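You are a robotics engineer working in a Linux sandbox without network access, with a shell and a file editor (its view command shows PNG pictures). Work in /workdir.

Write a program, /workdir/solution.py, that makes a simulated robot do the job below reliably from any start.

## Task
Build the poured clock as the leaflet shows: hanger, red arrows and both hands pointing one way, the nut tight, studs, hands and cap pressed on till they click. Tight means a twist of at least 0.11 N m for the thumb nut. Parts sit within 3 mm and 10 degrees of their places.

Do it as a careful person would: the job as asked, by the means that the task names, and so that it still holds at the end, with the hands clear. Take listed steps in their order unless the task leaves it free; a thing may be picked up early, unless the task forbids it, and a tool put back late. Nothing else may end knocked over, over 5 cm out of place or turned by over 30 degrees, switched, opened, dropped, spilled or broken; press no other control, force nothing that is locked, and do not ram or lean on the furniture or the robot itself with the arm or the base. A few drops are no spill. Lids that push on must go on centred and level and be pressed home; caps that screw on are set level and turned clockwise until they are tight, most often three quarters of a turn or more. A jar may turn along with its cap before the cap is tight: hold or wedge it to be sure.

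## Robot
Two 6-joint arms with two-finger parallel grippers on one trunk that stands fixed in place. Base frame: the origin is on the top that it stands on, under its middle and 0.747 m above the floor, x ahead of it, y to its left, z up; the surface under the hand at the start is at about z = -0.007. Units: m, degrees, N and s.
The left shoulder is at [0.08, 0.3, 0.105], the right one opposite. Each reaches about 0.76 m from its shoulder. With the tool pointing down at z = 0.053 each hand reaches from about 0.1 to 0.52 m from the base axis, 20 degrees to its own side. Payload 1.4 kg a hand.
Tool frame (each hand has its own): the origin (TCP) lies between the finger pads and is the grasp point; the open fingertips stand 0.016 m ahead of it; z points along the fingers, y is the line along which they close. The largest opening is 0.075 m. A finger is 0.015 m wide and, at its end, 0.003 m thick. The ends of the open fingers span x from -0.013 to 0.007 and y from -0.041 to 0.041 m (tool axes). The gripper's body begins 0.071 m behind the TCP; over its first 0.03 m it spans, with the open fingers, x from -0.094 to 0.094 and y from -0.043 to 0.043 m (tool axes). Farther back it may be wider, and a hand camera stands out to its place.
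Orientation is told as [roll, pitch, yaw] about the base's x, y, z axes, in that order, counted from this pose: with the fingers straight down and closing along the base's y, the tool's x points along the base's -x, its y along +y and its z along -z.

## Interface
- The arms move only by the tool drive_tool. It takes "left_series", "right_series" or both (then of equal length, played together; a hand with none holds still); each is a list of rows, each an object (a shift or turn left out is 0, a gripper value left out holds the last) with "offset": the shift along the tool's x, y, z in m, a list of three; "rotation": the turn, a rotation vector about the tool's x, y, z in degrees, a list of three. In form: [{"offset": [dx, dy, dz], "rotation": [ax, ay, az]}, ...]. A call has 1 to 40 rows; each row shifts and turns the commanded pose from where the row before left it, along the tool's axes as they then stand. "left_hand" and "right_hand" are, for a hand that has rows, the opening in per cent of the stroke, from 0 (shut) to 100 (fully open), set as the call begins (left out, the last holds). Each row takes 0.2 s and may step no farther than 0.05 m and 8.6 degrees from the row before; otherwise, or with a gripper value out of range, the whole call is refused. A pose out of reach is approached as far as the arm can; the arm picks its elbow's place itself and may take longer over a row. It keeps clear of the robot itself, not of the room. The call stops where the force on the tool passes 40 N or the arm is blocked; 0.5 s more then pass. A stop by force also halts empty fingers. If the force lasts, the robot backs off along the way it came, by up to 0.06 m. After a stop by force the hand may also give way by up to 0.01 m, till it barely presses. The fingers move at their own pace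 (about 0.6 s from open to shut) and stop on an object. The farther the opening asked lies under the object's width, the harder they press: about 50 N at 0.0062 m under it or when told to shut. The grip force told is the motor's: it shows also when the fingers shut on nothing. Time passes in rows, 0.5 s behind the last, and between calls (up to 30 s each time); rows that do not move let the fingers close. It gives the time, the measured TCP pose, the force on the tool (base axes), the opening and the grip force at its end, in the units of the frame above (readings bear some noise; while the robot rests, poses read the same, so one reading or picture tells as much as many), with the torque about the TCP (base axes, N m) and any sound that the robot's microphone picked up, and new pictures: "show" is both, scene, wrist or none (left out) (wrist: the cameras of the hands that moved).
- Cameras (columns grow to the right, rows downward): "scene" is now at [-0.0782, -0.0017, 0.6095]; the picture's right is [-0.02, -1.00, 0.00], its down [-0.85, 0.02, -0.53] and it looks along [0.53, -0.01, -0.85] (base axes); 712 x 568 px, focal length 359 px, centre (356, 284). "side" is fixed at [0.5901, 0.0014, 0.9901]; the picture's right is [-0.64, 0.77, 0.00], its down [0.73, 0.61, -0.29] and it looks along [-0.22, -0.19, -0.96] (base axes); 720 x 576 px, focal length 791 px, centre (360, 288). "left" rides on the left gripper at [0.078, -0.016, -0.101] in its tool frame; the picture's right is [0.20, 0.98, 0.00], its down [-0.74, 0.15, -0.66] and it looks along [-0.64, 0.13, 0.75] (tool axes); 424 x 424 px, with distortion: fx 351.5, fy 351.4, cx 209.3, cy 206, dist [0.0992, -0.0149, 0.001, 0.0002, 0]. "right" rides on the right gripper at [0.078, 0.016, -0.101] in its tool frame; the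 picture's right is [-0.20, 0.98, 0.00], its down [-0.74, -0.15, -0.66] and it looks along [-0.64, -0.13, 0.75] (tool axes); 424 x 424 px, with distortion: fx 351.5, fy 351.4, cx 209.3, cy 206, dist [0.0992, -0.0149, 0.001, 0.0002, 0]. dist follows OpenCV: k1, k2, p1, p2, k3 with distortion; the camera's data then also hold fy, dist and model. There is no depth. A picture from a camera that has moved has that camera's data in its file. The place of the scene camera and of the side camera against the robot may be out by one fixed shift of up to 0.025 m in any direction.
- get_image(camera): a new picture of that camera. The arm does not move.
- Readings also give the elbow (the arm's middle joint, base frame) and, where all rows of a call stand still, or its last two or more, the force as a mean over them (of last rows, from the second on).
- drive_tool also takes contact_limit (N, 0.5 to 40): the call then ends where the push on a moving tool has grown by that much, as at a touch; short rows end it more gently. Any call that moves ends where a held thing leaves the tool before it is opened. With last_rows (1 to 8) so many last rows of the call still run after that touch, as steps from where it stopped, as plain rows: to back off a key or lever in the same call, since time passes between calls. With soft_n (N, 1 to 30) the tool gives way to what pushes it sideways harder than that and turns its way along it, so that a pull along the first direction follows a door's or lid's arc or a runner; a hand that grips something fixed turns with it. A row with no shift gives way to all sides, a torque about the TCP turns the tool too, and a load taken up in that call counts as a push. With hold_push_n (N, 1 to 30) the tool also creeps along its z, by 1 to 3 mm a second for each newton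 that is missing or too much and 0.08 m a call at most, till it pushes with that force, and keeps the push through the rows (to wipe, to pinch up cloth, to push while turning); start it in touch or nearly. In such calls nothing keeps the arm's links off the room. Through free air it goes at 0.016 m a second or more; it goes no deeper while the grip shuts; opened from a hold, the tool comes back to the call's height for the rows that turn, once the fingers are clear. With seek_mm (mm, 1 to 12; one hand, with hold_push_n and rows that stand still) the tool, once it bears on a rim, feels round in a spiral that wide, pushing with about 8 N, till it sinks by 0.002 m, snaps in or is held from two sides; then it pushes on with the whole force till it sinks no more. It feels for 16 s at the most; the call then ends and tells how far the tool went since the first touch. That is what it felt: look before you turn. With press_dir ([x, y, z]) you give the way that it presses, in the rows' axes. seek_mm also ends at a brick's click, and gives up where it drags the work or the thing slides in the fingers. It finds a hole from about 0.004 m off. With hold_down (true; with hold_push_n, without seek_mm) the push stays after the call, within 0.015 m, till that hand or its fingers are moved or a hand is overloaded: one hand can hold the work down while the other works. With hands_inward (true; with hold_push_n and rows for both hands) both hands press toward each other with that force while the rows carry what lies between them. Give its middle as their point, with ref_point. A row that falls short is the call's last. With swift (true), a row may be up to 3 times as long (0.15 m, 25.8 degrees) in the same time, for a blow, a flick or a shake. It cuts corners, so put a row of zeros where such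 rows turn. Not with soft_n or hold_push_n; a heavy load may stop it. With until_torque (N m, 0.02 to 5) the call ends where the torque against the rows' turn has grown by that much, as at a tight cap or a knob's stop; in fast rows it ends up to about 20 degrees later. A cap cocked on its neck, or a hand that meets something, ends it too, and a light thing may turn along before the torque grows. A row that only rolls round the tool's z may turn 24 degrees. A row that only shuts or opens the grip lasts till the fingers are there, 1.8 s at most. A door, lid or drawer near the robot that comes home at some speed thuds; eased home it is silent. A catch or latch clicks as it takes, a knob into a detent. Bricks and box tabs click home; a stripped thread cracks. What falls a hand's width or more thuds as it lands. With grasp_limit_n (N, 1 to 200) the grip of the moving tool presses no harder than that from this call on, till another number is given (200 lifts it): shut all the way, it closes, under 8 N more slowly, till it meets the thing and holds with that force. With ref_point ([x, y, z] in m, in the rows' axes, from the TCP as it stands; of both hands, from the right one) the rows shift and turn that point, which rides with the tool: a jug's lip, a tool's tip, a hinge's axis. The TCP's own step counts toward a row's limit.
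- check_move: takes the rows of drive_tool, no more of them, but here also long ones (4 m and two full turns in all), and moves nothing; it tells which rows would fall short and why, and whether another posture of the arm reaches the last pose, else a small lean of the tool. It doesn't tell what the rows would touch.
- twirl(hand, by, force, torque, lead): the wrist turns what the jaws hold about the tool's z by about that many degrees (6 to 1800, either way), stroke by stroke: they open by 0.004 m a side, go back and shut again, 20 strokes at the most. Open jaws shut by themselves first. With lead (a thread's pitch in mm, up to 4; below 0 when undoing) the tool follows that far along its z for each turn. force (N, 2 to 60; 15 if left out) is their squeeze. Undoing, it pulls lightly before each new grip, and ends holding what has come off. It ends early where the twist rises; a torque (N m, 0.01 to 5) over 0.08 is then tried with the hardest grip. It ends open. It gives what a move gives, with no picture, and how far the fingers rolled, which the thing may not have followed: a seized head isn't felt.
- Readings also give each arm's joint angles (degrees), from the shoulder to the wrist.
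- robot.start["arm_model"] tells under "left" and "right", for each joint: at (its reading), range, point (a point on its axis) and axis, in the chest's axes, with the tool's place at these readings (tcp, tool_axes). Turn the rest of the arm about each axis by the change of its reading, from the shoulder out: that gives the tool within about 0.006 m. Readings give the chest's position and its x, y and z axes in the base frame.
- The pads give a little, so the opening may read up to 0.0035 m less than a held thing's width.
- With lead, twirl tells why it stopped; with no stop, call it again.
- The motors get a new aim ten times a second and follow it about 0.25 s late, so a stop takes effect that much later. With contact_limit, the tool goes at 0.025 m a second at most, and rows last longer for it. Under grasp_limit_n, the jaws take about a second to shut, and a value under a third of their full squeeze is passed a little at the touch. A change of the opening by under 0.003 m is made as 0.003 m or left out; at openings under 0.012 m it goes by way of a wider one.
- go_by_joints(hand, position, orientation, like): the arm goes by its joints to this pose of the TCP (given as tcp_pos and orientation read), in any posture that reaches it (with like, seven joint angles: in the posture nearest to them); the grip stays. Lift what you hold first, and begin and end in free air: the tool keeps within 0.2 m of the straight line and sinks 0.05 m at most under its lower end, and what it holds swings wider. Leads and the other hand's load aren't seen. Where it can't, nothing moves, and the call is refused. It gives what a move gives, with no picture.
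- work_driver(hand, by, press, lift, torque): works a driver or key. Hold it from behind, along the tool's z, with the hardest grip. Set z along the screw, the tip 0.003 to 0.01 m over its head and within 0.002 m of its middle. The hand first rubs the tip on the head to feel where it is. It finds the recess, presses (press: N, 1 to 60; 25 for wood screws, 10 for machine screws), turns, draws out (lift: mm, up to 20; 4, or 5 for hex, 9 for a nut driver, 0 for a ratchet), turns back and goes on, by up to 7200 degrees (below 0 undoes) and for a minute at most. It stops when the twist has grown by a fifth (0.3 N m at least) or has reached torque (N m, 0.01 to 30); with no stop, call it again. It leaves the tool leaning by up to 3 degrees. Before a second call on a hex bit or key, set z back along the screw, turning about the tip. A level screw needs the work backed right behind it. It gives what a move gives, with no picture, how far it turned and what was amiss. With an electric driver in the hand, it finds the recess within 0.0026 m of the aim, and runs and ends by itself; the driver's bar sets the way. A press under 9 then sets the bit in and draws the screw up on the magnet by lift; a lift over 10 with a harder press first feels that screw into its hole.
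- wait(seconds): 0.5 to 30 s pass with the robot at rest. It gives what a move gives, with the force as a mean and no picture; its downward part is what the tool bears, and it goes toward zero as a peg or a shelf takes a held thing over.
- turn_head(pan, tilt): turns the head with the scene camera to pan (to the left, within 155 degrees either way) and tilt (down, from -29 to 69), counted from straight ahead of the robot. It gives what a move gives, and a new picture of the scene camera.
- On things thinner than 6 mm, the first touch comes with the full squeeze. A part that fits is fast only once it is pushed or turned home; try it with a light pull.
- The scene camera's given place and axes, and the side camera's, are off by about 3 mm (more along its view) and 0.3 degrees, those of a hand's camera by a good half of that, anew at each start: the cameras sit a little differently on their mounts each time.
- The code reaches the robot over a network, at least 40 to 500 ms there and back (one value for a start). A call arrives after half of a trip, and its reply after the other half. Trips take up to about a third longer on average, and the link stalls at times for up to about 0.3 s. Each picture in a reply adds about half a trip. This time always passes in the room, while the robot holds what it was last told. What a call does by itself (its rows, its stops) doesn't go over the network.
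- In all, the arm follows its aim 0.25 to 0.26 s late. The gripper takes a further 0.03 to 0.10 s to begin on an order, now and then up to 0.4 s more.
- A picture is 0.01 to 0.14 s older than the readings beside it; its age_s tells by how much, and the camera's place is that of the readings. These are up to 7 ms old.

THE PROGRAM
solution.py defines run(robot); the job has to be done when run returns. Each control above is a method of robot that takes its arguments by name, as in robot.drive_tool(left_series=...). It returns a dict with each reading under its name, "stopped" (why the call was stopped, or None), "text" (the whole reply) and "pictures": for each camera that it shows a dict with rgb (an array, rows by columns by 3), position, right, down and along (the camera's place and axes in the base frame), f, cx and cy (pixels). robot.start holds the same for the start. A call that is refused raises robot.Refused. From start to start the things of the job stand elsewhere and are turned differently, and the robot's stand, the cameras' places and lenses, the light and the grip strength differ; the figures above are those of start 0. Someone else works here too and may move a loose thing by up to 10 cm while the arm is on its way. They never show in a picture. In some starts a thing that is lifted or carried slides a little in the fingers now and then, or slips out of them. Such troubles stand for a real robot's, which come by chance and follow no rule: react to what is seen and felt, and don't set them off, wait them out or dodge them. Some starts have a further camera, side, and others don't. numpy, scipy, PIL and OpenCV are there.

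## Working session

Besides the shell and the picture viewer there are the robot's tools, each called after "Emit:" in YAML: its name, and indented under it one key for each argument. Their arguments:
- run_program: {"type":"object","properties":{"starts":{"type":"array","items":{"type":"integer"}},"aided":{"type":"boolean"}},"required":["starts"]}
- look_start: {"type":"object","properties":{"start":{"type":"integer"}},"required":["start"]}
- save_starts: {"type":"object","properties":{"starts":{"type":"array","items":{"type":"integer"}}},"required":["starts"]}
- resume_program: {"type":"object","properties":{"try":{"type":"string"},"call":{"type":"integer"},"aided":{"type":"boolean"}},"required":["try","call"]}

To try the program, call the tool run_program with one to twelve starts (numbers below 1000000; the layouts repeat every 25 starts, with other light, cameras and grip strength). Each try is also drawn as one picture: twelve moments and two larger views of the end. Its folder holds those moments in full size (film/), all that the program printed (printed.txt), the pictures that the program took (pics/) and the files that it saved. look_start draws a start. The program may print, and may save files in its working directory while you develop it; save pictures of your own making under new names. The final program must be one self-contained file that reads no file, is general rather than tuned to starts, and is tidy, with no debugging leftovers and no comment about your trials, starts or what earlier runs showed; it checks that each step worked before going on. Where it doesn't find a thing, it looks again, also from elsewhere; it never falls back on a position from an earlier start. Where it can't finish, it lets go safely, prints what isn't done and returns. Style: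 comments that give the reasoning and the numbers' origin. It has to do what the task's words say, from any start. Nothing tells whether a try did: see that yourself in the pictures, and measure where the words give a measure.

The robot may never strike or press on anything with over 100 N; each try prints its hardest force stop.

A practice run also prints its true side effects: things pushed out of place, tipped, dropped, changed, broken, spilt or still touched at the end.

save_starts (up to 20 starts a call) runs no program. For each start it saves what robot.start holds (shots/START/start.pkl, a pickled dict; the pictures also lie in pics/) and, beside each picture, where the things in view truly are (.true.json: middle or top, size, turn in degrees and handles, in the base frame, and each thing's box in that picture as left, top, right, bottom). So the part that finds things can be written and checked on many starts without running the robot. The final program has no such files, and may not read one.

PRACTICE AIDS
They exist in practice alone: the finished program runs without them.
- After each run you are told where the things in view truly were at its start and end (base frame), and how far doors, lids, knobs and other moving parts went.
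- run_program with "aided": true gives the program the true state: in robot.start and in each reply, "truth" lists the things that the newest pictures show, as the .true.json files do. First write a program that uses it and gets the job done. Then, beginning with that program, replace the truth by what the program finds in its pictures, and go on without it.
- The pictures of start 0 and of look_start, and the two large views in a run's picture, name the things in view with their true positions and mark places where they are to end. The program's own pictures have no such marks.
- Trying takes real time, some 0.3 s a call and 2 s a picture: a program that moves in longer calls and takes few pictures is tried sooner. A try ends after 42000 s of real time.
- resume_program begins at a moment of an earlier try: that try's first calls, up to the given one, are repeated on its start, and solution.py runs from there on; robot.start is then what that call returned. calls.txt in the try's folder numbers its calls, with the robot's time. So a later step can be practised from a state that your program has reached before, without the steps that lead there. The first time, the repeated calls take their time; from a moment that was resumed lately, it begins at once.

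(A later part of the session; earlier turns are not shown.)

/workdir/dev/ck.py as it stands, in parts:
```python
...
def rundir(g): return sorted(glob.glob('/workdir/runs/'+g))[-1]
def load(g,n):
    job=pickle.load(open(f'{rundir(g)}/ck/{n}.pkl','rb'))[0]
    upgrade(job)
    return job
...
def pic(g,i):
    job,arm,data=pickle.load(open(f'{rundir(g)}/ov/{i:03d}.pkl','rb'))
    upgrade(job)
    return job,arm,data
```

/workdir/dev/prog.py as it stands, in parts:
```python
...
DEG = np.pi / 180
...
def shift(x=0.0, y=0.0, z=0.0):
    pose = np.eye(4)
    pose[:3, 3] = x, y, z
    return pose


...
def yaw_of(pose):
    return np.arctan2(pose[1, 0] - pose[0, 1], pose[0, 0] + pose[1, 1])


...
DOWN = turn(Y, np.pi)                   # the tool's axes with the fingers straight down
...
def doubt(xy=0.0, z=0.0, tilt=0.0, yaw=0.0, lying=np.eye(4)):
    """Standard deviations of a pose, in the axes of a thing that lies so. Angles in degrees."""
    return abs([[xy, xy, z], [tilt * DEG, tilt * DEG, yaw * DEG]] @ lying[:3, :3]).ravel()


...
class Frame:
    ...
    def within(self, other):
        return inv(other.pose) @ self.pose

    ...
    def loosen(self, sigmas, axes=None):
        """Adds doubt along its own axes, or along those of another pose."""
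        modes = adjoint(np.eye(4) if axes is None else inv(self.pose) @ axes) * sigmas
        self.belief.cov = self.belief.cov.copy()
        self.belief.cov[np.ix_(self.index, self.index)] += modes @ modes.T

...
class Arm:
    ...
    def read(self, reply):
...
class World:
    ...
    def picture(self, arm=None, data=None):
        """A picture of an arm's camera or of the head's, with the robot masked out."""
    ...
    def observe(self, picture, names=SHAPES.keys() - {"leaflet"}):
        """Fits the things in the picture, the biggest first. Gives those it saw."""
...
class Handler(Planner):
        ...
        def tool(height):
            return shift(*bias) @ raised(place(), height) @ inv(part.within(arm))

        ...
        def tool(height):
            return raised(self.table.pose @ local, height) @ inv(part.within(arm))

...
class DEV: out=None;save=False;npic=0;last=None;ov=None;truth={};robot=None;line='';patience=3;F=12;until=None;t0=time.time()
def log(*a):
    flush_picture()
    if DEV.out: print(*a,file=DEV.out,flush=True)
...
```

View /workdir/v/a.png

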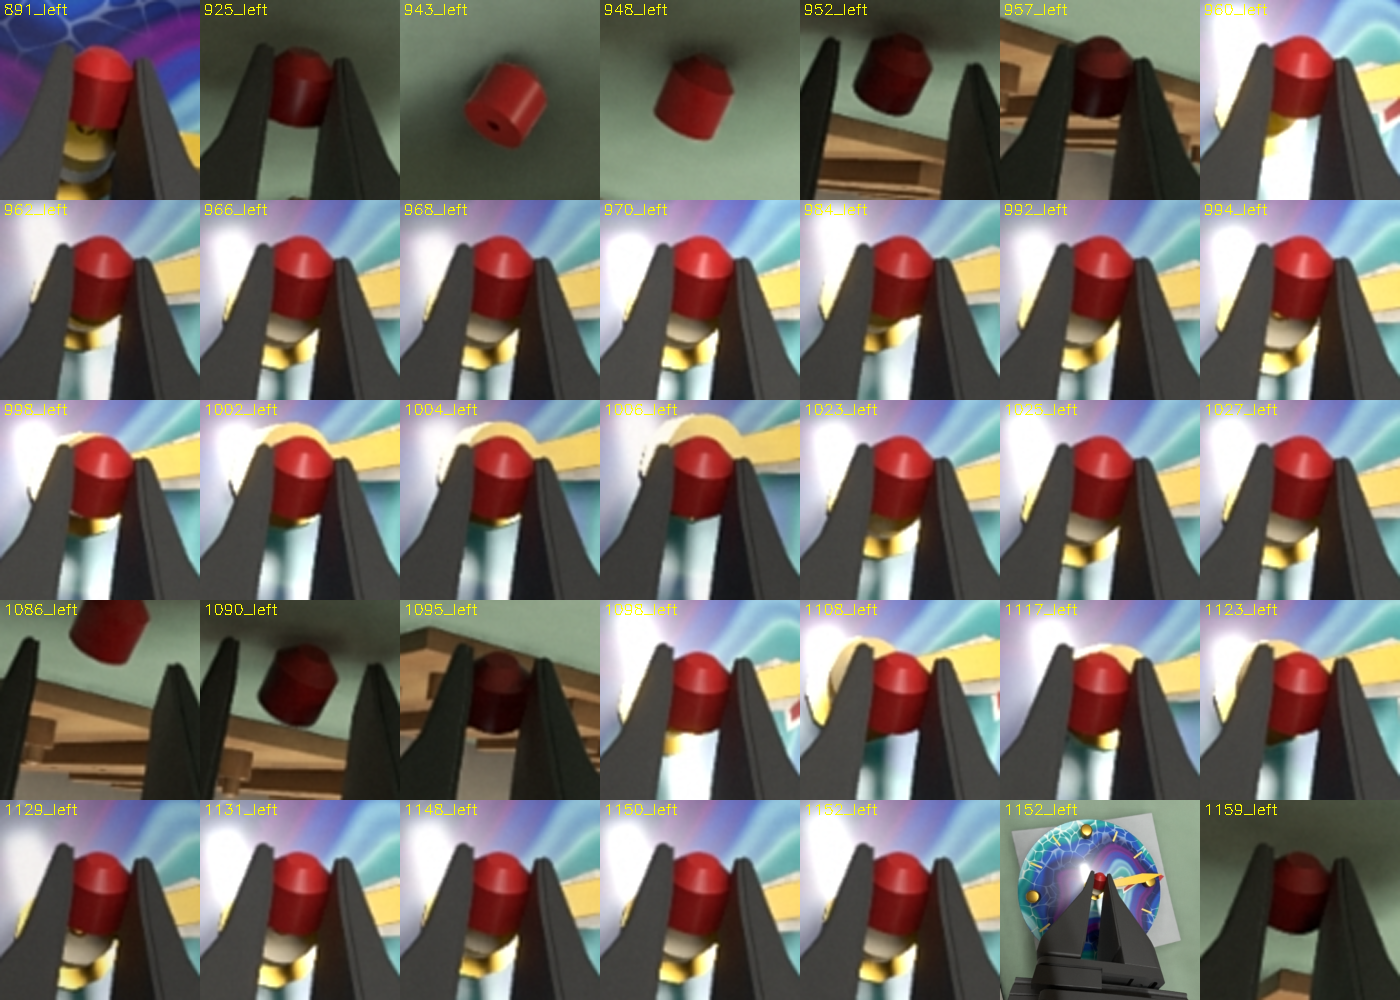

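```bash
cd /workdir; cat src/f_world.py src/c_belief.py
```

```text
# ------------------------------------------------------------------ the table and what is on it

class World:
    """Keeps track of the things by the cameras."""

    def __init__(self, robot):
        self.robot = robot
        self.belief = belief = Belief()
        self.random = np.random.default_rng(0)
        self.arms = [Arm(robot, belief, name) for name in ("left", "right")]
        self.table = Frame(belief, None, shift(z=-5), doubt(z=4))
        # The head camera is out by one shift of up to 25 mm, and sits loosely on its mount.
        self.head = Frame(belief, Frame(belief, None, np.eye(4), doubt(10, 10)), np.eye(4),
                          doubt(2, 4, 0.25, 0.25))
        self.things = []
        self.reference = {}             # the table's colour in each camera's pictures
        self.sought = None              # a thing that may have been pushed or dropped
        self.sides = None               # the equations of the green top's edges

    def new(self, name):
        self.things.append(Thing(self.belief, name, SHAPES[name]))
        return self.things[-1]

    def placed(self):
        return {thing: thing.pose for thing in self.things
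                if thing.rests_on(self.table) or isinstance(thing.parent, Arm)}

    def on_top(self, points):
        """Which points are over the green top, give or take the head camera's shift. What lies
        on the next top is someone else's, so no arm is sent there."""
        return (np.asarray(points)[..., :2] @ self.sides[:, :2].T + self.sides[:, 2]).max(-1) < 30

    def picture(self, arm=None, data=None):
        """A picture of an arm's camera or of the head's, with the robot masked out."""
        name = arm.name if arm else "scene"
        data = data or self.robot.get_image(camera=name)["pictures"][name]
        seen = self.reference.setdefault(name, [])
        if (colour := table_colour(data["rgb"])) is not None:
            seen.append(colour)
        reference = np.median(seen, 0) if seen else np.array([-0.08, -0.18, 4.8])
        if arm:
            picture = Picture(data, arm.camera, reference)
            picture.clear[345:] = 0             # the gripper's body fills these rows
            hulls = apply(inv(arm.camera.within(arm)), finger_hulls(arm.opening, 1))
        else:
            head = copy.copy(self.head)         # shares the unknowns, keeps this picture's pose
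            head.local = shift(*np.multiply(data["position"], 1000))
            head.local[:3, :3] = Rotation.from_matrix(np.transpose(
                [data["right"], data["down"], data["along"]])).as_matrix()
            picture = Picture(data, head, reference)
            hulls = [apply(inv(head.pose), hull) for each in self.arms
                     for hull in self.arm_hulls(each)]
        for hull in hulls:
            picture.fill(picture.clear, hull, 0)
        return picture

    @staticmethod
    def arm_hulls(arm):
        links = arm.base @ link_poses(arm.side, arm.true_joints)
        half = max(43, arm.opening / 2 + 28)
        boxes = [(0, (-35, 50), (-40, 40), (-90, 30)), (1, (-30, 30), (-35, 35), (0, 295)),
                 (2, (-85, -30), (-30, 30), (-10, 260)), (3, (-100, 35), (-38, 38), (-30, 105)),
                 (6, (-75, -13), (-31, 31), (-195, -85)), (6, (-90, 7), (-half, half), (-88, -50))]
        return [apply(links[k], np.array(list(itertools.product(*spans)))) for k, *spans in boxes]

    def fit(self, picture, thing, span=99):
        """Fits one thing near where it is believed to be. Gives how well it fits, or 0 if it
        is not seen there; the belief changes only with a good fit."""
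        belief = self.belief
        mean, cov, blockers = belief.mean, belief.cov, self.placed()
        outline = Outline(picture, thing, blockers)
        if (count := len(outline.edges)) < 16:
            return 0
        riders = (Outline(picture, other, blockers) for other in blockers if other.rests_on(thing))
        change = rough_fit(outline, riders, self.random, span)
        if np.any(change):
            belief.mean = mean + change
            outline = Outline(picture, thing, self.placed())
        merit = 0
        if len(outline.edges) >= 16:
            share = fine_fit(outline, mean) * min(1, 1.15 * len(outline.edges) / count)
            colour = outline.colour_share()
            # Clutter puts an edge under a third of the points by chance, and under more of few.
            needed = 0.65 + 1.3 / np.sqrt(len(outline.edges))
            held = isinstance(thing.parent, Arm)        # then it is there, whatever is behind it
            mirrors = thing.name in ("hanger", "steel washer")     # these take on any colour
            merit = share + 0.3 * min(max(colour, 0.5) if held or mirrors else colour, 0.6)
            merit *= merit > needed - 0.05 * held
            log_fit(picture, outline, share, colour, merit, mean, cov)  #dev
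        if not merit:
            belief.mean, belief.cov = mean, cov
        return merit

    def give_leeway(self, thing):
        """Allows for a thing having been nudged, or having slid in the fingers, unnoticed."""
        yaw = 0 if thing.name in ROUND else 6
        if isinstance(thing.parent, Arm):       # it pivots between the pads, and slides up or down
            pads = thing.parent.pose @ shift(z=12)
            thing.loosen([0.5, 0.2, 0.5, 2 * DEG, 6 * DEG, 2 * DEG], pads)
            thing.loosen(doubt(0, 2 * (thing.name != "dial"), 0, yaw * thing.name.endswith("hand")),
                         upright(thing.pose))
        elif thing is self.sought:              # it may lie tipped over an edge
            thing.loosen(doubt(5, 3, 6, 2 * yaw), upright(thing.pose))
        elif thing.parent is self.table or thing.name in KNOBS and thing.parent.name == "board":
            thing.loosen(doubt(3, 1.5 * (thing.name in KNOBS), 0, yaw / 2, thing.local))
        elif thing.name == "dial":              # it takes the movement along, hidden under it
            thing.parent.loosen(doubt(0.4))
            thing.loosen(doubt(0.1, 0, 0, yaw))
        else:                                   # the holder's brackets keep the movement's turn
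            thing.loosen(doubt(0.4, 0, 0, yaw * (thing.name != "movement")))

    def track(self, picture, thing, edges, biggest):
        """Fits a thing where it is believed to be. Unless that fits well, it is also tried
        within its leeway, and left there if that fits clearly better. Gives the merit."""
        belief = self.belief
        before = belief.mean, belief.cov
        merit = self.fit(picture, thing)
        edge_on = thing.name == "dial" and thing.parent is picture.camera.parent
        if merit < 1 and edges > 30 and not edge_on:
            first, (belief.mean, belief.cov) = (belief.mean, belief.cov), before
            self.give_leeway(thing)
            if biggest and edges > 100 and isinstance(arm := picture.camera.parent, Arm):
                belief.fade(arm.play, 1, 2.5 * PLAY)    # it may be the arm, in a posture new to it
            least = 0 if isinstance(thing.parent, Arm) else 0.8 + 1.3 / np.sqrt(edges)
            if (second := self.fit(picture, thing)) > max(merit + 0.1, least):
                DEV.line += "*"  #dev
                return second
            belief.mean, belief.cov = first
        return merit

    def observe(self, picture, names=SHAPES.keys() - {"leaflet"}):
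        """Fits the things in the picture, the biggest first. Gives those it saw."""
        log_picture(self, picture)  #dev
        blockers, merits = self.placed(), {}
        sizes = {thing: len(Outline(picture, thing, blockers).edges)
                 for thing in blockers if thing.name in names}
        for thing in sorted(sizes, key=sizes.get, reverse=True):
            # A thing has not moved if something much bigger on it was just seen in its place.
            pinned = any(merit >= 1 and other.rests_on(thing) and sizes[other] > 1.5 * sizes[thing]
                         for other, merit in merits.items())
            if sizes[thing] >= 16:
                merits[thing] = (self.fit(picture, thing) if pinned
                                 else self.track(picture, thing, sizes[thing], not merits))
        return {thing for thing in merits if merits[thing]}

    def spots_of(self, thing):
        """The colour spots of a thing and, with less weight, of what lies on it."""
        return np.concatenate([
            np.c_[apply(part.within(thing), part.shape.spots[:, :3]),
                  part.shape.spots[:, 3:] * [1, 1 if part is thing else 0.25]]
            for part in self.things if part is thing or part.rests_on(thing)])

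    def guesses(self, picture, thing, z):
        """Upright poses at the height z whose colours suit the picture, the best first."""
        spots = self.spots_of(thing)
        size = norm(thing.shape.corners[:, :2], axis=1).max()
        view = inv(picture.camera.pose)
        scale = picture.focal[0] / (picture.camera.pose[2, 3] - z) / 1.3      # pixels a mm
        stride = int(np.clip(size * scale / 5, 2, 16))
        blur = 1 if stride < 3 else 2 if stride < 8 else 4
        places = picture.on_level(grid(*(np.arange(4, n - 4, stride) for n in picture.size)), z)
        if not self.on_top(places).any():
            return []
        places = twist(np.pad(places[self.on_top(places)], [(0, 0), (0, 3)]))
        turns = turn(Z, np.arange(0, 360, 5) * DEG)
        merit = np.concatenate([picture.colour_match(view @ some @ turns[::9, None], spots, blur)
                                for some in np.array_split(places, 60)], 1).max(0)
        poses = places[np.argsort(-merit)[:60]] @ turns[:, None]
        for step in (0.12, 0.05, 0.02, 0):          # each turn finds its own best place
            merit = picture.colour_match(view @ poses, spots, blur if step > 0.03 else 1)
            best = poses[np.arange(len(turns)), merit.argmax(1)]
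            nudges = grid(range(-2, 3), range(-2, 3)) * step * min(size, 100)
            poses = twist(np.pad(nudges, [(0, 0), (0, 4)])) @ best[:, None]
        merit = merit.max(1)
        peaks = np.flatnonzero(merit >= np.max([np.roll(merit, k) for k in range(-4, 5)], 0))
        return [best[k] for k in peaks[np.argsort(-merit[peaks])][:4] if merit[k] > 0.25]

    def try_poses(self, picture, thing, choices, favours=0.0):
        """Keeps the (parent, local pose, doubt) that fits the picture best, if any does.
        Gives the merit of each, 0 where it does not fit."""
        before = thing.parent, thing.local, self.belief.mean, self.belief.cov
        merits, result = np.zeros(len(choices)), before
        for k, (choice, favour) in enumerate(zip(choices, merits + favours)):
            self.belief.mean, self.belief.cov = before[2:]
            thing.put(*choice)
            if merit := self.fit(picture, thing, 5):
                merit += favour + (picture.cover(thing) / 100 if thing.name in KNOBS else 1.6 *
                                   picture.colour_match(thing.within(picture.camera),
                                                        self.spots_of(thing), 0))
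                DEV.line += f"={merit:.2f}"  #dev
            if merit > merits.max():
                result = *choice[:2], self.belief.mean, self.belief.cov
            merits[k] = merit
        thing.parent, thing.local, self.belief.mean, self.belief.cov = result
        return merits

    def find(self, picture, thing):
        """Looks all over the picture for a thing that stands on the table or on the puck.
        Gives the merit."""
        log_picture(self, picture)  #dev
        floor = self.table.pose
        z = floor[2, 3] + (35.2 if thing.name == "dial" else 0)
        sigmas = doubt(40, 2, 1, 15) if thing.name == "leaflet" else doubt(40, 0.1, 0.1, 15)
        choices = [(self.table, inv(floor) @ pose, sigmas)
                   for pose in self.guesses(picture, thing, z)]
        return self.try_poses(picture, thing, choices).max(initial=0)

    def read_arrow(self, picture, thing):
        """Outlines repeat as a thing turns; a close picture of its red arrow settles its turn."""
        if thing.name not in ("dial", "movement"):
            return True
        arrow = thing.shape.spots[thing.shape.spots[:, 3] == RED]
        angles = np.arange(0, 360, 3 if thing.name == "dial" else 90) * DEG
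        merit = picture.colour_match(thing.within(picture.camera) @ turn(Z, angles), arrow, 1)
        if merit.max() < 0.4 * arrow[:, 4].sum():
            return False
        if merit[0] < 0.8 * merit.max():
            thing.hand_over(thing.parent, turn(Z, angles[merit.argmax()]))
            thing.loosen(doubt(0.5, 0, 0, 3))
            return bool(self.fit(picture, thing))
        return True
# ------------------------------------------------------------------ what is known, and how well

def doubt(xy=0.0, z=0.0, tilt=0.0, yaw=0.0, lying=np.eye(4)):
    """Standard deviations of a pose, in the axes of a thing that lies so. Angles in degrees."""
    return abs([[xy, xy, z], [tilt * DEG, tilt * DEG, yaw * DEG]] @ lying[:3, :3]).ravel()


class Belief:
    """One Kalman filter over all unknowns, so that what a picture tells of one thing also
    corrects the arm that took it and everything that arm has seen before."""

    def __init__(self):
        self.mean = np.zeros(0)
        self.cov = np.zeros((0, 0))

    def add(self, sigmas):
        index = len(self.mean) + np.arange(len(sigmas))
        self.mean = np.pad(self.mean, (0, len(index)))
        self.cov = np.pad(self.cov, (0, len(index)))
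        self.fade(index, 0, sigmas)
        return index

    def fade(self, index, kept, sigmas):
        """These unknowns keep that share of their value and get fresh noise."""
        scale = np.ones(len(self.mean))
        scale[index] = kept
        self.mean = self.mean * scale
        self.cov = self.cov * np.outer(scale, scale)
        self.cov[index, index] += np.square(sigmas)

    def gain(self, rows):
        """Kalman gain for measurement rows that are scaled to unit noise."""
        spread = self.cov @ rows.T
        return spread @ inv(rows @ spread + np.eye(len(rows)))

    def update(self, rows, misses):
        gain = self.gain(rows)
        self.mean = self.mean + gain @ misses
        cov = self.cov - gain @ (rows @ self.cov)
        self.cov = (cov + cov.T) / 2


class Frame:
    """A pose that is known, with some doubt, relative to a parent frame."""

    def __init__(self, belief, parent, local, sigmas):
        self.belief, self.parent, self.local = belief, parent, local
        self.index = belief.add(sigmas)

    def state(self):
        """The pose in base axes and its twist for a change of each unknown."""
        if self.parent:
            base, slopes = self.parent.state()
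        else:
            base, slopes = np.eye(4), np.zeros((6, len(self.belief.mean)))
        error = self.belief.mean[self.index]
        slopes[:, self.index] = adjoint(base @ self.local @ shift(*error[:3]))
        return base @ self.local @ twist(error), slopes

    @property
    def pose(self):
        return self.state()[0]

    def seen_from(self, other):
        """The pose in the other's axes, with the slopes in its own."""
        (pose, slopes), (base, base_slopes) = self.state(), other.state()
        return inv(base) @ pose, adjoint(inv(pose)) @ (slopes - base_slopes)

    def within(self, other):
        return inv(other.pose) @ self.pose

    def put(self, parent, local, sigmas):
        """Forgets where it was."""
        self.parent, self.local = parent, local
        self.belief.fade(self.index, 0, sigmas)

    def loosen(self, sigmas, axes=None):
        """Adds doubt along its own axes, or along those of another pose."""
        modes = adjoint(np.eye(4) if axes is None else inv(self.pose) @ axes) * sigmas
        self.belief.cov = self.belief.cov.copy()
        self.belief.cov[np.ix_(self.index, self.index)] += modes @ modes.T

    def hand_over(self, parent, step=np.eye(4)):
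        """From now on it moves with another parent; what is known of it is kept. A step in
        its own axes corrects a pose that was taken for a look-alike."""
        local, slopes = self.seen_from(parent)
        self.parent, self.local = parent, local @ step
        change = np.eye(len(self.belief.mean))
        change[self.index] = adjoint(inv(step)) @ slopes
        self.belief.cov = change @ self.belief.cov @ change.T
        self.belief.mean = self.belief.mean.copy()
        self.belief.mean[self.index] = 0


class Thing(Frame):
    def __init__(self, belief, name, shape):
        super().__init__(belief, None, np.eye(4), doubt())
        self.name, self.shape = name, shape

    @property
    def middle(self):
        return apply(self.pose, self.shape.middle[None])[0]

    @property
    def root(self):
        """The lowest thing of the pile that this one is part of."""
        return self.parent.root if isinstance(self.parent, Thing) else self

    def rests_on(self, other):
        parent = self.parent
        return parent is other or isinstance(parent, Thing) and parent.rests_on(other)
```

```bash
cd /workdir; sed -n '205,261p' src/b_shapes.py; grep -n "resting_poses\|topples" src/*.py; grep -h "TRUE cap\|TRUE stud" runs/09*/log.txt | awk '{for(i=1;i<=NF;i++) if($i=="tilt"){print $2, int($(i+1)/5)*5; break}}' | sort | uniq -c | awk '$3>20' | sort -k2,2 -k3,3n | tr '\n' ';'
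```

```text
    shape.colour(PRINT, grid((-150, 0, 150), [66]), 286, -0.2)
    return shape.colour(TABLE, grid(np.linspace(-195, 195, 7), [-111]), 0, 0.2)


def finger_outline(opening):
    """Lines of both fingers that their camera sees against the background, in tool axes."""
    lines = ([(6, 0, 13.8), (-3.2, 0, 13.8)],
             [(-4.23, 0, 13.8), (-20.4, 0.29, -4), (-36.4, 1.4, -22), (-51.55, 2.5, -38)],
             [(7, 2.92, 13), (7.1, 7.52, -13.2), (7.2, 20.7, -45)],
             [(7, 0.4, 13.8), (7, 2.2, 13.8)])
    shape = Shape(1.5)
    for side, line in itertools.product((-1, 1), lines):
        points = np.add(line, [0, opening / 2, 0]) * [1, side, 1]
        for start, end in zip(points, points[1:]):
            shape.line(start, end, (1, 0, 0), (1, 0, 0))
    return shape


# The movement's shaft from the thread up to the pin: diameter and height of each step.
SHAFT = [(7.7, 33.5), (7.3, 39), (5.9, 45.4), (3.9, 52.2), (2.2, 57)]
# Where the parts lie on the parts board, 18 mm over its underside: x, y and turn.
ON_BOARD = {"hanger": (-60, 30, 0), "rubber washer": (-60, -85, 0),
            "steel washer": (-10, -85, 0), "thumb nut": (40, -85, 0),
            "hour hand": (5, 88, np.pi), "minute hand": (55, 88, np.pi)}
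SHAPES = {
    "holder": holder_shape(), "board": board_shape(), "dial": dial_shape(),
    "movement": movement_shape(), "leaflet": leaflet_shape(), "hanger": hanger_shape(),
    "puck": Shape(3).prism(circle(76, corners=64), 0, 35).colour(WOOD, circle(50, corners=8), 35),
    "rubber washer": washer_shape(24, 3, DARK), "steel washer": washer_shape(20, 1.6, GREY),
    "thumb nut": nut_shape(),
    "hour hand": hand_shape(6, 6.4, 27.7, 40, GREY),
    "minute hand": hand_shape(4.2, 4.4, 47.6, 68, GOLD),
    "stud": knob_shape([(12, 4.6), (12, 12.2), (11.1, 13.3), (9, 13.7)], GOLD)
    .lathe([(3.5, 0), (6, 1.8), (6, 4.6)]),
    "cap": knob_shape([(12, 0), (12, 9), (6, 12.2)], RED),
}
KNOBS = ("stud", "cap")
ROUND = KNOBS + ("rubber washer", "steel washer", "thumb nut")
PRESSED = KNOBS + ("hour hand", "minute hand")
# The leaflet's steps in their order. For each part: the height of its seat on what takes it
# (the nut's is the top of the thread), the height over that below which it has passed every
# edge on which it can catch, and the height at which the hand aims.
SEATS = {"movement": (12, 2.5, -2), "hanger": (17.1, 9, 4.5), "rubber washer": (18.3, 11, 5),
         "dial": (21.2, 15, 12.5), "steel washer": (26.2, 7, 4), "thumb nut": (33.5, 2.8, -2),
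         "stud": (0.4, 2.4, -3), "hour hand": (39, 4, -2), "minute hand": (45.4, 4.2, -2),
         "cap": (52.2, 2.5, -3)}
HOLES = turn(Z, np.arange(4) * np.pi / 2) @ shift(y=60)     # for the studs, in the dial
NUT_DOWN = 27.7                         # the nut's height on the movement when it is tight


def resting_poses(thing):
    """How a thing can rest on a level face: upright, and a knob also on its side or head."""
    if thing.name not in KNOBS:
        return [np.eye(4)]
    height = thing.shape.corners[:, Z].max()
    return [np.eye(4), shift(z=6) @ turn(Y, np.pi / 2) @ shift(z=-height / 2),
            shift(z=height) @ turn(Y, np.pi)]
src/b_shapes.py:255:def resting_poses(thing):
src/h_search.py:234:        for lying in resting_poses(thing):
src/i_planning.py:97:def topples(lying):
src/i_planning.py:200:        ways = resting_poses(part)[:1 if stands else 2]
src/i_planning.py:201:        ways = [(ways[0], tips)] + [(lying, topples(lying)) for way in ways[1:]
     93 stud 90;      2 stud 175;     15 stud 180;
```

```bash
cd /workdir; sed -n '75,298p' src/e_arm.py; cat dev/ck.py; cat runs/098_start210/pics/371_left.json
```

```text
        belief.mean[self.terms[1]] = 1
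        self.play = belief.add(PLAY)
        self.foot = Frame(belief, None, shift(*self.axis) @ FOOT_TILT, doubt(3, 2, 0.18))
        mount = shift(78, -16 * side, -101)
        mount[:3, :3] = Rotation.from_matrix(np.transpose([
            [0.203 * side, 0.979, 0], [-0.739, 0.153 * side, -0.656],
            [-0.6426, 0.133 * side, 0.7545]])).as_matrix()
        self.camera = Frame(belief, self, mount @ shift(z=-1.1), doubt(1, 2.1, 0.16, 0.16))
        self.held, self.clicked = None, False
        self.joints = np.zeros(6)
        self.read(robot.start)
        self.restart()

    def restart(self):
        """After a stop, or a call that steers itself, the robot's command is where the arm is."""
        self.command, self.aim = self.reading, self.joints
        self.slack = self.trim = np.zeros(6)

    def resync(self):
        """In free air the arm is within a few millimetres of the robot's command, which the
        one kept here is eased toward. After a stop under load it may be far out."""
        error = untwist(inv(link_poses(self.side, self.aim)[6]) @ self.reading)
        self.command = self.command @ twist(error * (0.2 if (abs(error) < MOST_TRIM).all() else 1))

    def read(self, reply):
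        self.reading = shift(*np.multiply(reply[self.name + "_tcp_pos"], 1000))
        self.reading[:3, :3] = Rotation.from_euler(
            "xyz", reply[self.name + "_orientation"], degrees=True).as_matrix() @ DOWN[:3, :3]
        self.opening = 1000 * reply[self.name + "_opening"]
        self.clicked |= any(word in str(reply.get("heard")) for word in ("snap", "click"))
        self.leant = any(self.name in key and "leant" in key for key in reply)
        joints = joints_for(self.side, self.reading)
        kept = np.exp(-abs(joints - self.joints) / (0.6 * DEG) - 0.05)
        stretched = np.interp(joints[2] / DEG, (22, 32), (3, 1))    # the model is poorer there
        self.belief.fade(self.play, kept, stretched * PLAY * np.sqrt(1 - kept ** 2))
        self.joints, self.pattern, self.known = joints, self.patterns(joints), {}

    def patterns(self, joints):
        """What the terms of JOINT_DOUBT are multiplied by in a posture."""
        links = link_poses(self.side, joints)
        torque, mass, moment = np.zeros(joints.shape), 0, 0
        for k in range(5, 0, -1):
            mass += MASSES[k - 1][0]
            moment = moment + MASSES[k - 1][0] * (links[k] @ [*MASSES[k - 1][1], 1])[..., :3]
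            lever = (moment - mass * links[k][..., :3, 3]) / 1000
            axis = links[k][..., :3, LINKS[k][1]]
            torque[..., k] = (np.cross(lever, [0, 0, -9.81]) * axis).sum(-1)
        swing = joints - DEG * np.array([0, 20, 90, 60, 0, 0])      # from a usual posture
        droop = BACKLASH * np.tanh(torque / TAKE_UP) + GIVE * torque
        return np.stack([np.ones(joints.shape), droop, np.sin(swing), 1 - np.cos(swing)], -2)

    @property
    def true_joints(self):
        mean = self.belief.mean
        return self.joints + (self.pattern * mean[self.terms]).sum(0) + mean[self.play]

    @property
    def base(self):
        """Carries the model of the arm to where its foot truly stands."""
        return self.foot.pose @ shift(*-self.axis)

    def state(self):
        mean, joints = self.belief.mean, self.true_joints
        key = len(mean), *joints, *mean[self.foot.index]
            links = self.base @ link_poses(self.side, joints)
            axes = np.array([link[:3, axis] for link, (_, axis) in zip(links, LINKS)])
            screws = np.c_[np.cross(links[:6, :3, 3], axes), axes].T
            slopes = self.foot.state()[1]
            slopes[:, self.terms] = screws[:, None] * self.pattern
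            slopes[:, self.play] = screws
            self.known = {key: (links[6], slopes)}
        return tuple(part.copy() for part in self.known[key])

    @property
    def pose(self):
        return self.state()[0]

    @property
    def shape(self):
        left, right = finger_hulls(self.opening, 0.4)
        return Shape(99).solid(left).solid(right)

    @property
    def load(self):
        """The corners of the held part in tool axes."""
        return apply(self.held.within(self), self.held.shape.corners) if self.held else None

    def joints_at(self, tool):
        """The joint readings at which the tool truly has this pose."""
        true = joints = joints_for(self.side, inv(self.base) @ tool)
        for _ in range(2):
            joints = true - (self.patterns(joints) * self.belief.mean[self.terms]).sum(-2)
        return joints

    def within_reach(self, tools):
        """Poses that lie just beyond the stretched arm are leant about the fingertips, by
        2.5 degrees at most, so that the wrist comes nearer to the shoulder."""
        for _ in range(5):
            beyond = np.isnan(self.joints_at(tools)).any(1, keepdims=True)
            axes = np.cross(-TCP, (inv(tools) @ [*self.axis, LINKS[0][0][Z], 1])[:, :3])
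            axes /= norm(axes, axis=1, keepdims=True)
            leans = np.pad(0.5 * DEG * beyond * axes, [(0, 0), (3, 0)])
            tools = tools @ shift(z=12) @ twist(leans) @ shift(z=-12)
        return tools

    def tool_at(self, joints):
        joints = joints + (self.patterns(joints) * self.belief.mean[self.terms]).sum(-2)
        return self.base @ link_poses(self.side, joints)[6]

    def lead(self, postures, points, forces):
        """The joints are springs: their aims lead by this much to put out forces (base axes)
        at points of the tool."""
        links = self.base @ link_poses(self.side, postures)
        points = (links[6] @ points[..., None])[:, :3, 0]
        return np.transpose([(np.cross(points - link[:, :3, 3], forces) * link[:, :3, axis]).sum(1)
                             for link, (_, axis) in zip(links, LINKS)]) / STIFFNESS

    def series(self, steps):
        return {self.name + "_series": [{"offset": (step[:3] / 1000).tolist(),
                                         "rotation": (step[3:] / DEG).tolist()} for step in steps]}

    def allows(self, postures):
        """Whether the robot, which keeps clear of itself, lets the arm take these postures."""
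        postures = postures[np.isfinite(postures).all(1)]
        tools = link_poses(self.side, postures)[6]
        if (apply(tools, np.array([[0, 0, 0], -TCP]))[..., X] > 260).all():
            return True
        lead = np.linspace([self.aim, PARKED], [PARKED, postures[0]], 3, False, axis=1)
        tools = [self.command, *link_poses(self.side, lead.reshape(6, 6))[6], *tools]
        steps = [untwist(inv(a) @ b) for a, b in zip(tools, tools[1:])]
        try:
            text = self.robot.check_move(**self.series(steps))["text"]
        except self.robot.Refused:
            return False
        short = re.search(r"short: rows? [\d, to]*?(\d+) \(", text)
        log("   check", text[:90]) if "every" not in text else 0  #dev
        return not short or int(short[1]) <= 6

    def can_reach(self, tool):
        joints = self.joints_at(tool)
        return joint_room(joints) > DEG and self.allows(joints[None])

    def drive(self, postures, opening=None, skips=2, **options):
        """Moves through the joint readings, one to a row. The robot's command carries over
        from call to call, so it is kept here too."""
        if not np.isfinite(postures).all():
            raise Trouble(f"a pose is out of the {self.name} arm's reach")
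        if opening is not None:
            options[self.name + "_hand"] = float(np.clip(100 * opening / STROKE, 0, 100))
        tools = link_poses(self.side, np.array([self.aim, *postures]))[6]
        postures = np.concatenate([
            np.linspace(start, end, 1 + len(between(*ends, 42, 7.8 * DEG)))[1:]
            for start, end, *ends in zip([self.aim, *postures], postures, tools, tools[1:])])
        aims, commands, steps = [self.aim, *np.clip(postures[:40], *RANGES)], [self.command], []
        weight = DIAL_WEIGHT if self.held and self.held.name == "dial" else 0
        leads = self.lead(postures[:40], np.array([0, 0, 68, 1]), [0, 0, weight])
        for last, aim, lead in zip(aims, aims[1:], leads):
            self.slack = np.clip(self.slack + (aim - last) / FRICTION_TRAVEL, -1, 1)
            command = link_poses(self.side, np.clip(aim + lead + FRICTION * self.slack, *RANGES))[6]
            step = untwist(inv(commands[-1]) @ command)
            # A row that would be too long is cut; the next one catches up.
            step /= max(1, norm(step[:3]) / 49, norm(step[3:]) / (8.5 * DEG))
            steps.append(ROW_GRAIN * np.round(step / ROW_GRAIN))
            commands.append(commands[-1] @ twist(steps[-1]))
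        try:
            reply = self.robot.drive_tool(**self.series(steps), **options)
        except self.robot.Refused as refusal:
            raise Trouble(f"the robot refused a move: {refusal}") from refusal
        self.aim, self.command, count = aims[-1], commands[-1], len(steps)
        self.read(reply)
        log_move(self, count, options, reply)  #dev
        reach = " ".join(str(reply[key]) for key in reply if "out of reach" in key)
        short = re.search(r"row (\d+): ([^;]*); short by ([\d.]+) m and ([\d.]+) deg", reach)
        if reply["stopped"] or reach and not short:
            self.restart()
            raise Stopped(f"the {self.name} arm stopped: {reply['stopped'] or reach}")
        if short:
            # The call ended part way through that row. A degree counts like 4 mm.
            count, step = int(short[1]), steps[int(short[1]) - 1]
            missing = min(1, (1000 * float(short[3]) + 4 * float(short[4]))
                          / (norm(step[:3]) + 4 * norm(step[3:]) / DEG + 1e-9))
            self.aim = aims[count] + missing * (aims[count - 1] - aims[count])
            self.command = commands[count - 1] @ twist((1 - missing) * step)
            if abs(self.aim - postures[-1]).max() < 2.5 * DEG:
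                return
            if not skips or count == len(postures):
                raise Stopped(f"the {self.name} arm fell short: {short[2]}")
        if count < len(postures):
            self.drive(postures[count:], None, skips - bool(short), **options)

    def follow(self, poses, free=True, **options):
        """Moves through true poses. If the tool is free, what it is off its aim is partly sag
        and partly chance, and most of it is trimmed away; else it is a push, and is not."""
        if free:
            error = untwist(inv(self.pose) @ self.tool_at(self.aim))
            self.trim = np.clip(0.7 * self.trim + 0.3 * error, -MOST_TRIM, MOST_TRIM)
        tools = self.within_reach(np.array([*poses, poses[-1]]) @ twist(self.trim))
        self.drive(self.joints_at(tools), **options)

    def push(self, point, forces, turns=(0, 0, 0), start=None):
        """Pushes with these forces, one to a row, at a point that touches something, while the
        tool turns about it by these rotation vectors (all in base axes)."""
        turns = twist(np.pad(np.broadcast_to(turns, np.shape(forces)), [(0, 0), (3, 0)]))
        tool = self.tool_at(self.joints if start is None else start)
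        tools = self.within_reach(shift(*point) @ turns @ shift(*-point) @ tool)
        postures = joints_for(self.side, inv(self.base) @ tools)
        self.drive(self.joints_at(tools) + self.lead(postures, inv(tools) @ [*point, 1], forces))

    def move(self, goal, step=12.0, **options):
        self.follow(between(self.pose, goal, step), **options)

    def set_opening(self, opening, **options):
        self.slack = np.zeros(6)        # else the hand would creep on meanwhile
        self.drive([self.aim] * 3, opening, **options)


def between(start, end, step=20.0, turn_step=7 * DEG):
    """Poses along the straight way from one pose to another, without the first."""
    way = end[:3, 3] - start[:3, 3]
    swing = untwist(inv(start) @ end) * [0, 0, 0, 1, 1, 1]
    count = int(np.ceil(max(norm(way) / step, norm(swing) / turn_step, 1e-9)))
    return np.array([shift(*way * k / count) @ start @ twist(swing * k / count)
                     for k in range(1, count + 1)])
import sys,pickle,glob
sys.path.insert(0,'/workdir/dev')
from prog import *
import prog
class NoRobot:
    Refused=KeyError
    def check_move(s,**a): return {'text':'every'}
DEV.robot=NoRobot();DEV.out=sys.stdout
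def rundir(g): return sorted(glob.glob('/workdir/runs/'+g))[-1]
def load(g,n):
    job=pickle.load(open(f'{rundir(g)}/ck/{n}.pkl','rb'))[0]
    upgrade(job)
    return job
def moves(g):
    out=[];f=open(rundir(g)+'/moves.pkl','rb')
    while True:
        try: out.append(pickle.load(f))
        except EOFError: return {m['n']:m for m in out}
def pic(g,i):
    job,arm,data=pickle.load(open(f'{rundir(g)}/ov/{i:03d}.pkl','rb'))
    upgrade(job)
    return job,arm,data
{"position": [0.3987, -0.028, 0.1928], "right": [-0.9987, -0.0349, -0.0361], "down": [-0.0501, 0.7519, 0.6574], "along": [0.0042, 0.6584, -0.7527], "f": 351.5, "cx": 209.3, "cy": 206.0, "fy": 351.4, "dist": [0.0992, -0.0149, 0.001, 0.0002, 0], "model": "radial", "age_s": 0.111}
```

```bash
cd /workdir/dev; ./E <<'X'
import glob,re
for f in sorted(glob.glob('/workdir/runs/0[89]*/log.txt')):
    t=open(f).read()
    d=[float(x) for x in re.findall(r'drift (\S+)',t)]
    if len(d)<5 or '== surveyed' not in t: continue
    ho=re.findall(r'TRUE holder .*? yaw (\S+)',t)
    ha=re.findall(r'TRUE hanger .*? yaw (\S+) tilt',t)
    sp=re.findall(r'spin (\S+)',t)
    h=(float(ha[-1])-float(ho[-1])+180)%360-180 if ho and ha else None
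    print(f.split('/')[-2][:3]+'/'+f.split('start')[1].split('/')[0],'h',h,'sp',','.join(sp),'d0',d[0],'max',max(d),'end',d[-1],'n',len(d),end=' | ')
X
```

```text
086/110 h 5.0 sp 2.9 d0 2.2 max 2.2 end -4.7 n 12 | 086/122 h 4.0 sp -1.1 d0 -0.7 max -0.7 end -1.3 n 12 | 086/123 h 4.0 sp 2.6 d0 3.4 max 3.4 end -3.2 n 11 | 088/148 h 4.0 sp 2.8 d0 2.7 max 3.0 end 1.4 n 11 | 089/125 h 3.0 sp 3.1,-4.5,2.3 d0 3.0 max 3.0 end 2.0 n 13 | 089/126 h 4.0 sp 2.3 d0 3.2 max 3.2 end -0.8 n 12 | 089/127 h 4.0 sp 3.2,-5.2,2.1 d0 3.1 max 4.3 end 4.3 n 13 | 089/128 h 6.0 sp 3.5 d0 5.0 max 5.0 end -0.9 n 11 | 089/129 h 4.0 sp 3.2,-4.8,2.7 d0 3.2 max 3.2 end 0.4 n 18 | 089/130 h 4.0 sp 5.3 d0 5.6 max 5.6 end -2.9 n 12 | 089/135 h 4.0 sp 3.9 d0 4.1 max 4.1 end 1.1 n 12 | 089/137 h 4.0 sp 2.8,-4.5,2.6 d0 2.8 max 3.6 end 3.6 n 13 | 089/138 h 4.0 sp 3.0 d0 3.2 max 3.2 end -4.5 n 12 | 089/146 h 3.0 sp 2.6 d0 2.8 max 2.8 end -0.4 n 11 | 091/131 h 5.0 sp 1.8 d0 1.8 max 1.8 end -1.3 n 12 | 091/132 h 4.0 sp 2.6 d0 2.4 max 2.4 end -1.8 n 11 | 091/140 h 4.0 sp 2.5 d0 2.5 max 2.5 end -3.6 n 12 | 091/145 h 4.0 sp 3.5 d0 3.6 max 3.6 end -2.4 n 12 | 091/150 h 6.0 sp 2.7 d0 2.5 max 2.5 end -2.3 n 12 | 091/152 h 4.0 sp 2.4,-4.7,2.3 d0 2.5 max 3.4 end 3.4 n 13 | 091/153 h 4.0 sp 2.0 d0 2.3 max 2.3 end -1.7 n 11 | 091/154 h 4.0 sp 2.8 d0 2.4 max 2.4 end -4.7 n 17 | 094/160 h 5.0 sp 2.1 d0 2.4 max 2.4 end -3.0 n 12 | 094/161 h 4.0 sp 1.5 d0 1.3 max 1.3 end -2.2 n 12 | 094/162 h 3.0 sp 3.4 d0 3.9 max 3.9 end -3.1 n 12 | 094/163 h 4.0 sp 2.5 d0 2.6 max 2.6 end 0.3 n 12 | 094/166 h 4.0 sp 3.0 d0 3.1 max 3.2 end -1.2 n 11 | 094/168 h 4.0 sp 1.8 d0 2.3 max 2.3 end -3.5 n 12 | 094/169 h 5.0 sp 2.9 d0 3.0 max 3.0 end -1.9 n 11 | 094/170 h 3.0 sp 2.6 d0 2.5 max 2.5 end -4.6 n 12 | 094/171 h 3.0 sp 3.9 d0 4.5 max 4.5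 end -0.4 n 11 | 094/172 h 5.0 sp 3.1 d0 4.8 max 4.8 end 2.1 n 12 | 096/155 h 4.0 sp 1.8 d0 1.8 max 1.8 end -6.0 n 12 | 096/156 h 4.0 sp 3.4 d0 3.6 max 3.6 end -0.3 n 12 | 096/157 h 4.0 sp 3.0 d0 3.1 max 3.1 end 0.3 n 12 | 096/158 h 3.0 sp 3.3 d0 3.4 max 3.4 end -0.1 n 12 | 096/164 h 4.0 sp 3.7 d0 3.9 max 3.9 end 0.8 n 11 | 096/165 h 4.0 sp 2.5 d0 2.6 max 2.6 end 1.2 n 11 | 096/170 h 3.0 sp -0.2,-4.9,1.8 d0 -0.3 max 2.0 end 1.0 n 13 | 096/173 h 4.0 sp 3.2 d0 3.1 max 3.4 end 1.4 n 11 | 096/174 h 5.0 sp 3.6 d0 3.7 max 3.7 end 0.6 n 12 | 096/175 h 4.0 sp 3.0 d0 1.6 max 1.6 end -2.4 n 12 | 096/176 h 5.0 sp 1.5 d0 1.3 max 1.3 end -1.2 n 12 | 096/177 h 4.0 sp 3.9 d0 3.9 max 3.9 end -2.3 n 12 | 097/178 h 4.0 sp 3.2 d0 3.3 max 3.3 end -0.4 n 11 | 097/179 h 4.0 sp 3.6 d0 3.3 max 3.3 end -4.4 n 12 | 097/180 h 4.0 sp 2.6 d0 2.8 max 2.8 end -3.8 n 12 | 097/181 h 4.0 sp 1.7 d0 1.8 max 1.8 end -1.8 n 12 | 097/182 h 4.0 sp 2.0 d0 1.9 max 1.9 end -3.8 n 12 | 097/183 h 5.0 sp 3.6 d0 3.3 max 3.3 end -1.6 n 12 | 097/185 h 5.0 sp 3.7 d0 3.7 max 3.8 end 0.7 n 12 | 097/186 h 4.0 sp 3.7 d0 2.8 max 2.8 end -3.7 n 12 | 097/187 h 3.0 sp 2.7 d0 2.3 max 2.3 end -2.4 n 12 | 097/188 h 4.0 sp 2.6 d0 2.7 max 2.7 end -2.2 n 12 | 097/189 h 3.0 sp 2.1 d0 1.8 max 1.8 end -2.9 n 11 | 097/190 h 3.0 sp 3.0 d0 2.9 max 2.9 end -1.5 n 12 | 099/210 h 5.0 sp 5.7 d0 6.1 max 6.1 end -1.7 n 12 | 099/219 h 5.0 sp 2.8 d0 2.4 max 2.4 end -3.0 n 11 | 
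```

```bash
cd /workdir/dev; cat > raw.py <<'X'
from ck import *
import json
def raw(job,run,i):
    """picture i of a run without logs, seen through a job of the same start"""
    f=glob.glob(f'{rundir(run)}/pics/{i:03d}_*.png')[0];d=json.load(open(f[:-4]+'.json'));d['rgb']=cv2.imread(f)[...,::-1].copy()
    arm=job.arms['right' in f];cam=shift(*np.multiply(d['position'],1000));cam[:3,:3]=Rotation.from_matrix(np.transpose([d['right'],d['down'],d['along']])).as_matrix()
    return arm,cam,d
def mount_of(run):
    """given camera pose in the reading's axes, per arm"""
    out={}
    for i in range(1,30):
        j,a,d=pic(run,i)
        if a:
            cam=shift(*np.multiply(d['position'],1000));cam[:3,:3]=Rotation.from_matrix(np.transpose([d['right'],d['down'],d['along']])).as_matrix()
            out[a.name]=inv(a.reading)@cam
    return out
def set_arm(arm,tool,opening):
    e=Rotation.from_matrix(tool[:3,:3]@inv(DOWN[:3,:3])).as_euler('xyz',degrees=True)
    arm.read({arm.name+'_tcp_pos':tool[:3,3]/1000,arm.name+'_orientation':e,arm.name+'_opening':opening/1000})
X
grep "^==" ../runs/099_start210/log.txt | awk '{print $2,$3,$4,$5,$6}' | sed 's/ real.*//' | tr '\n' ';'
./E <<'X'
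from raw import *
import re
DEV.out=None
M=mount_of('099_start210')
L=open(rundir('099_start210')+'/log.txt').read()
def ck(tag,k=-1): return int(re.findall(f'== {tag} call (\\d+)',L)[k])
def go(tag,ids,op,names):
    job=load('099_start210',ck(tag))
    for i in ids:
        arm,cam,d=raw(job,'098_start210',i);set_arm(arm,cam@inv(M[arm.name]),op)
        for n in names: job.kit[n].loosen(doubt(0.2,0,0,2))
        seen=job.observe(job.picture(arm,d),{'holder','movement','dial','hanger'})
        print(i,[(n,round(yaw_of(job.kit[n].within(job.kit['holder']))/DEG,1)) for n in names if job.kit[n] in seen],end='; ')
    print()
go('put hanger',[215,232,242,256],30,['hanger'])
go('put dial',[333,345,349,354,356,358,360,362,365,371,382,393,406,417,428,439,450,460,473,482,490,505,524,540,571],30,['dial'])
X
```

```text
surveyed call 64;held movement call 77;put movement call 88;held hanger call 100;put hanger call 121;held hanger call 133;put hanger call 154;held rubber washer call 168;put rubber washer call 187;held dial call 203;put dial call 240;held steel washer call 251;put steel washer call 270;held thumb nut call 282;put thumb nut call 301;held stud call 439;put stud call 457;held stud call 473;put stud call 492;held stud call 510;put stud call 530;held stud call 544;put stud call 562;held hour hand call 571;put hour hand call 591;held minute hand call 602;put minute hand call 619;held cap call 630;put cap call 646;215 [('hanger', np.float64(3.4))]; 232 [('hanger', np.float64(4.1))]; 242 [('hanger', np.float64(3.9))]; 256 []; 
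333 [('dial', np.float64(4.9))]; 345 []; 349 [('dial', np.float64(4.6))]; 354 [('dial', np.float64(4.6))]; 356 [('dial', np.float64(4.6))]; 358 [('dial', np.float64(4.7))]; 360 [('dial', np.float64(4.7))]; 362 [('dial', np.float64(4.7))]; 365 [('dial', np.float64(4.5))]; 371 [('dial', np.float64(4.7))]; 382 [('dial', np.float64(3.7))]; 393 [('dial', np.float64(3.2))]; 406 [('dial', np.float64(3.8))]; 417 [('dial', np.float64(3.6))]; 428 [('dial', np.float64(3.7))]; 439 [('dial', np.float64(4.3))]; 450 [('dial', np.float64(3.7))]; 460 [('dial', np.float64(4.5))]; 473 [('dial', np.float64(5.2))]; 482 [('dial', np.float64(6.7))]; 490 [('dial', np.float64(5.8))]; 505 [('dial', np.float64(6.1))]; 524 [('dial', np.float64(7.4))]; 540 []; 571 []; 
```

```bash
cd /workdir/dev; ./E <<'X'
import glob,re,numpy as np
D=[];n=0;R=[]
for f in sorted(glob.glob('/workdir/runs/0[89]*/log.txt')):
    t=open(f).read()
    d=np.array([[float(a),float(b)] for a,b in re.findall(r'height (\S+) drift (\S+)',t)])
    if len(d)<5 or '== surveyed' not in t: continue
    k=np.flatnonzero(d[:,0]>0.5)[-1];D.append((d[k,0],d[k,1],d[-1,1]-d[k,1]))
    R.append((abs(d[:k+1,1])>2.5+d[:k+1,0]).any())
D=np.array(D);print(len(D),D.mean(0),D.std(0),D.min(0),D.max(0),np.mean(R))
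X
grep -h "stroke\|spin" ../runs/089_start127/log.txt ../runs/089_start137/log.txt ../runs/091_start152/log.txt | awk '{printf "%s ", ($1=="spin")? "S"$2 : $5"/"$7}'
```

```text
58 [ 0.88448276 -1.46206897  0.12931034] [0.19896432 1.77315495 1.49931118] [ 0.6 -4.5 -3.2] [1.3 2.4 8.1] 0.22413793103448276
S3.2 6.1/3.1 5.4/2.9 4.9/2.6 4.4/0.9 3.9/0.0 3.3/-1.4 2.6/-2.7 1.6/-3.5 1.0/-5.2 S-5.2 S2.1 0.9/2.2 0.3/2.7 0.0/2.9 0.0/4.3 S2.8 5.9/2.8 5.6/1.6 5.0/0.1 4.5/-1.0 4.0/-1.0 3.3/-1.0 2.4/-2.5 2.0/-3.5 1.5/-4.1 0.8/-4.5 S-4.5 S2.6 0.4/2.8 0.3/2.6 0.3/3.6 S2.4 6.2/2.5 5.6/1.3 5.4/0.7 4.8/-0.4 4.2/-1.6 3.5/-1.8 2.8/-2.5 2.3/-3.6 1.7/-4.7 S-4.7 S2.3 1.1/2.4 0.5/2.2 0.1/2.7 0.3/3.4 
```

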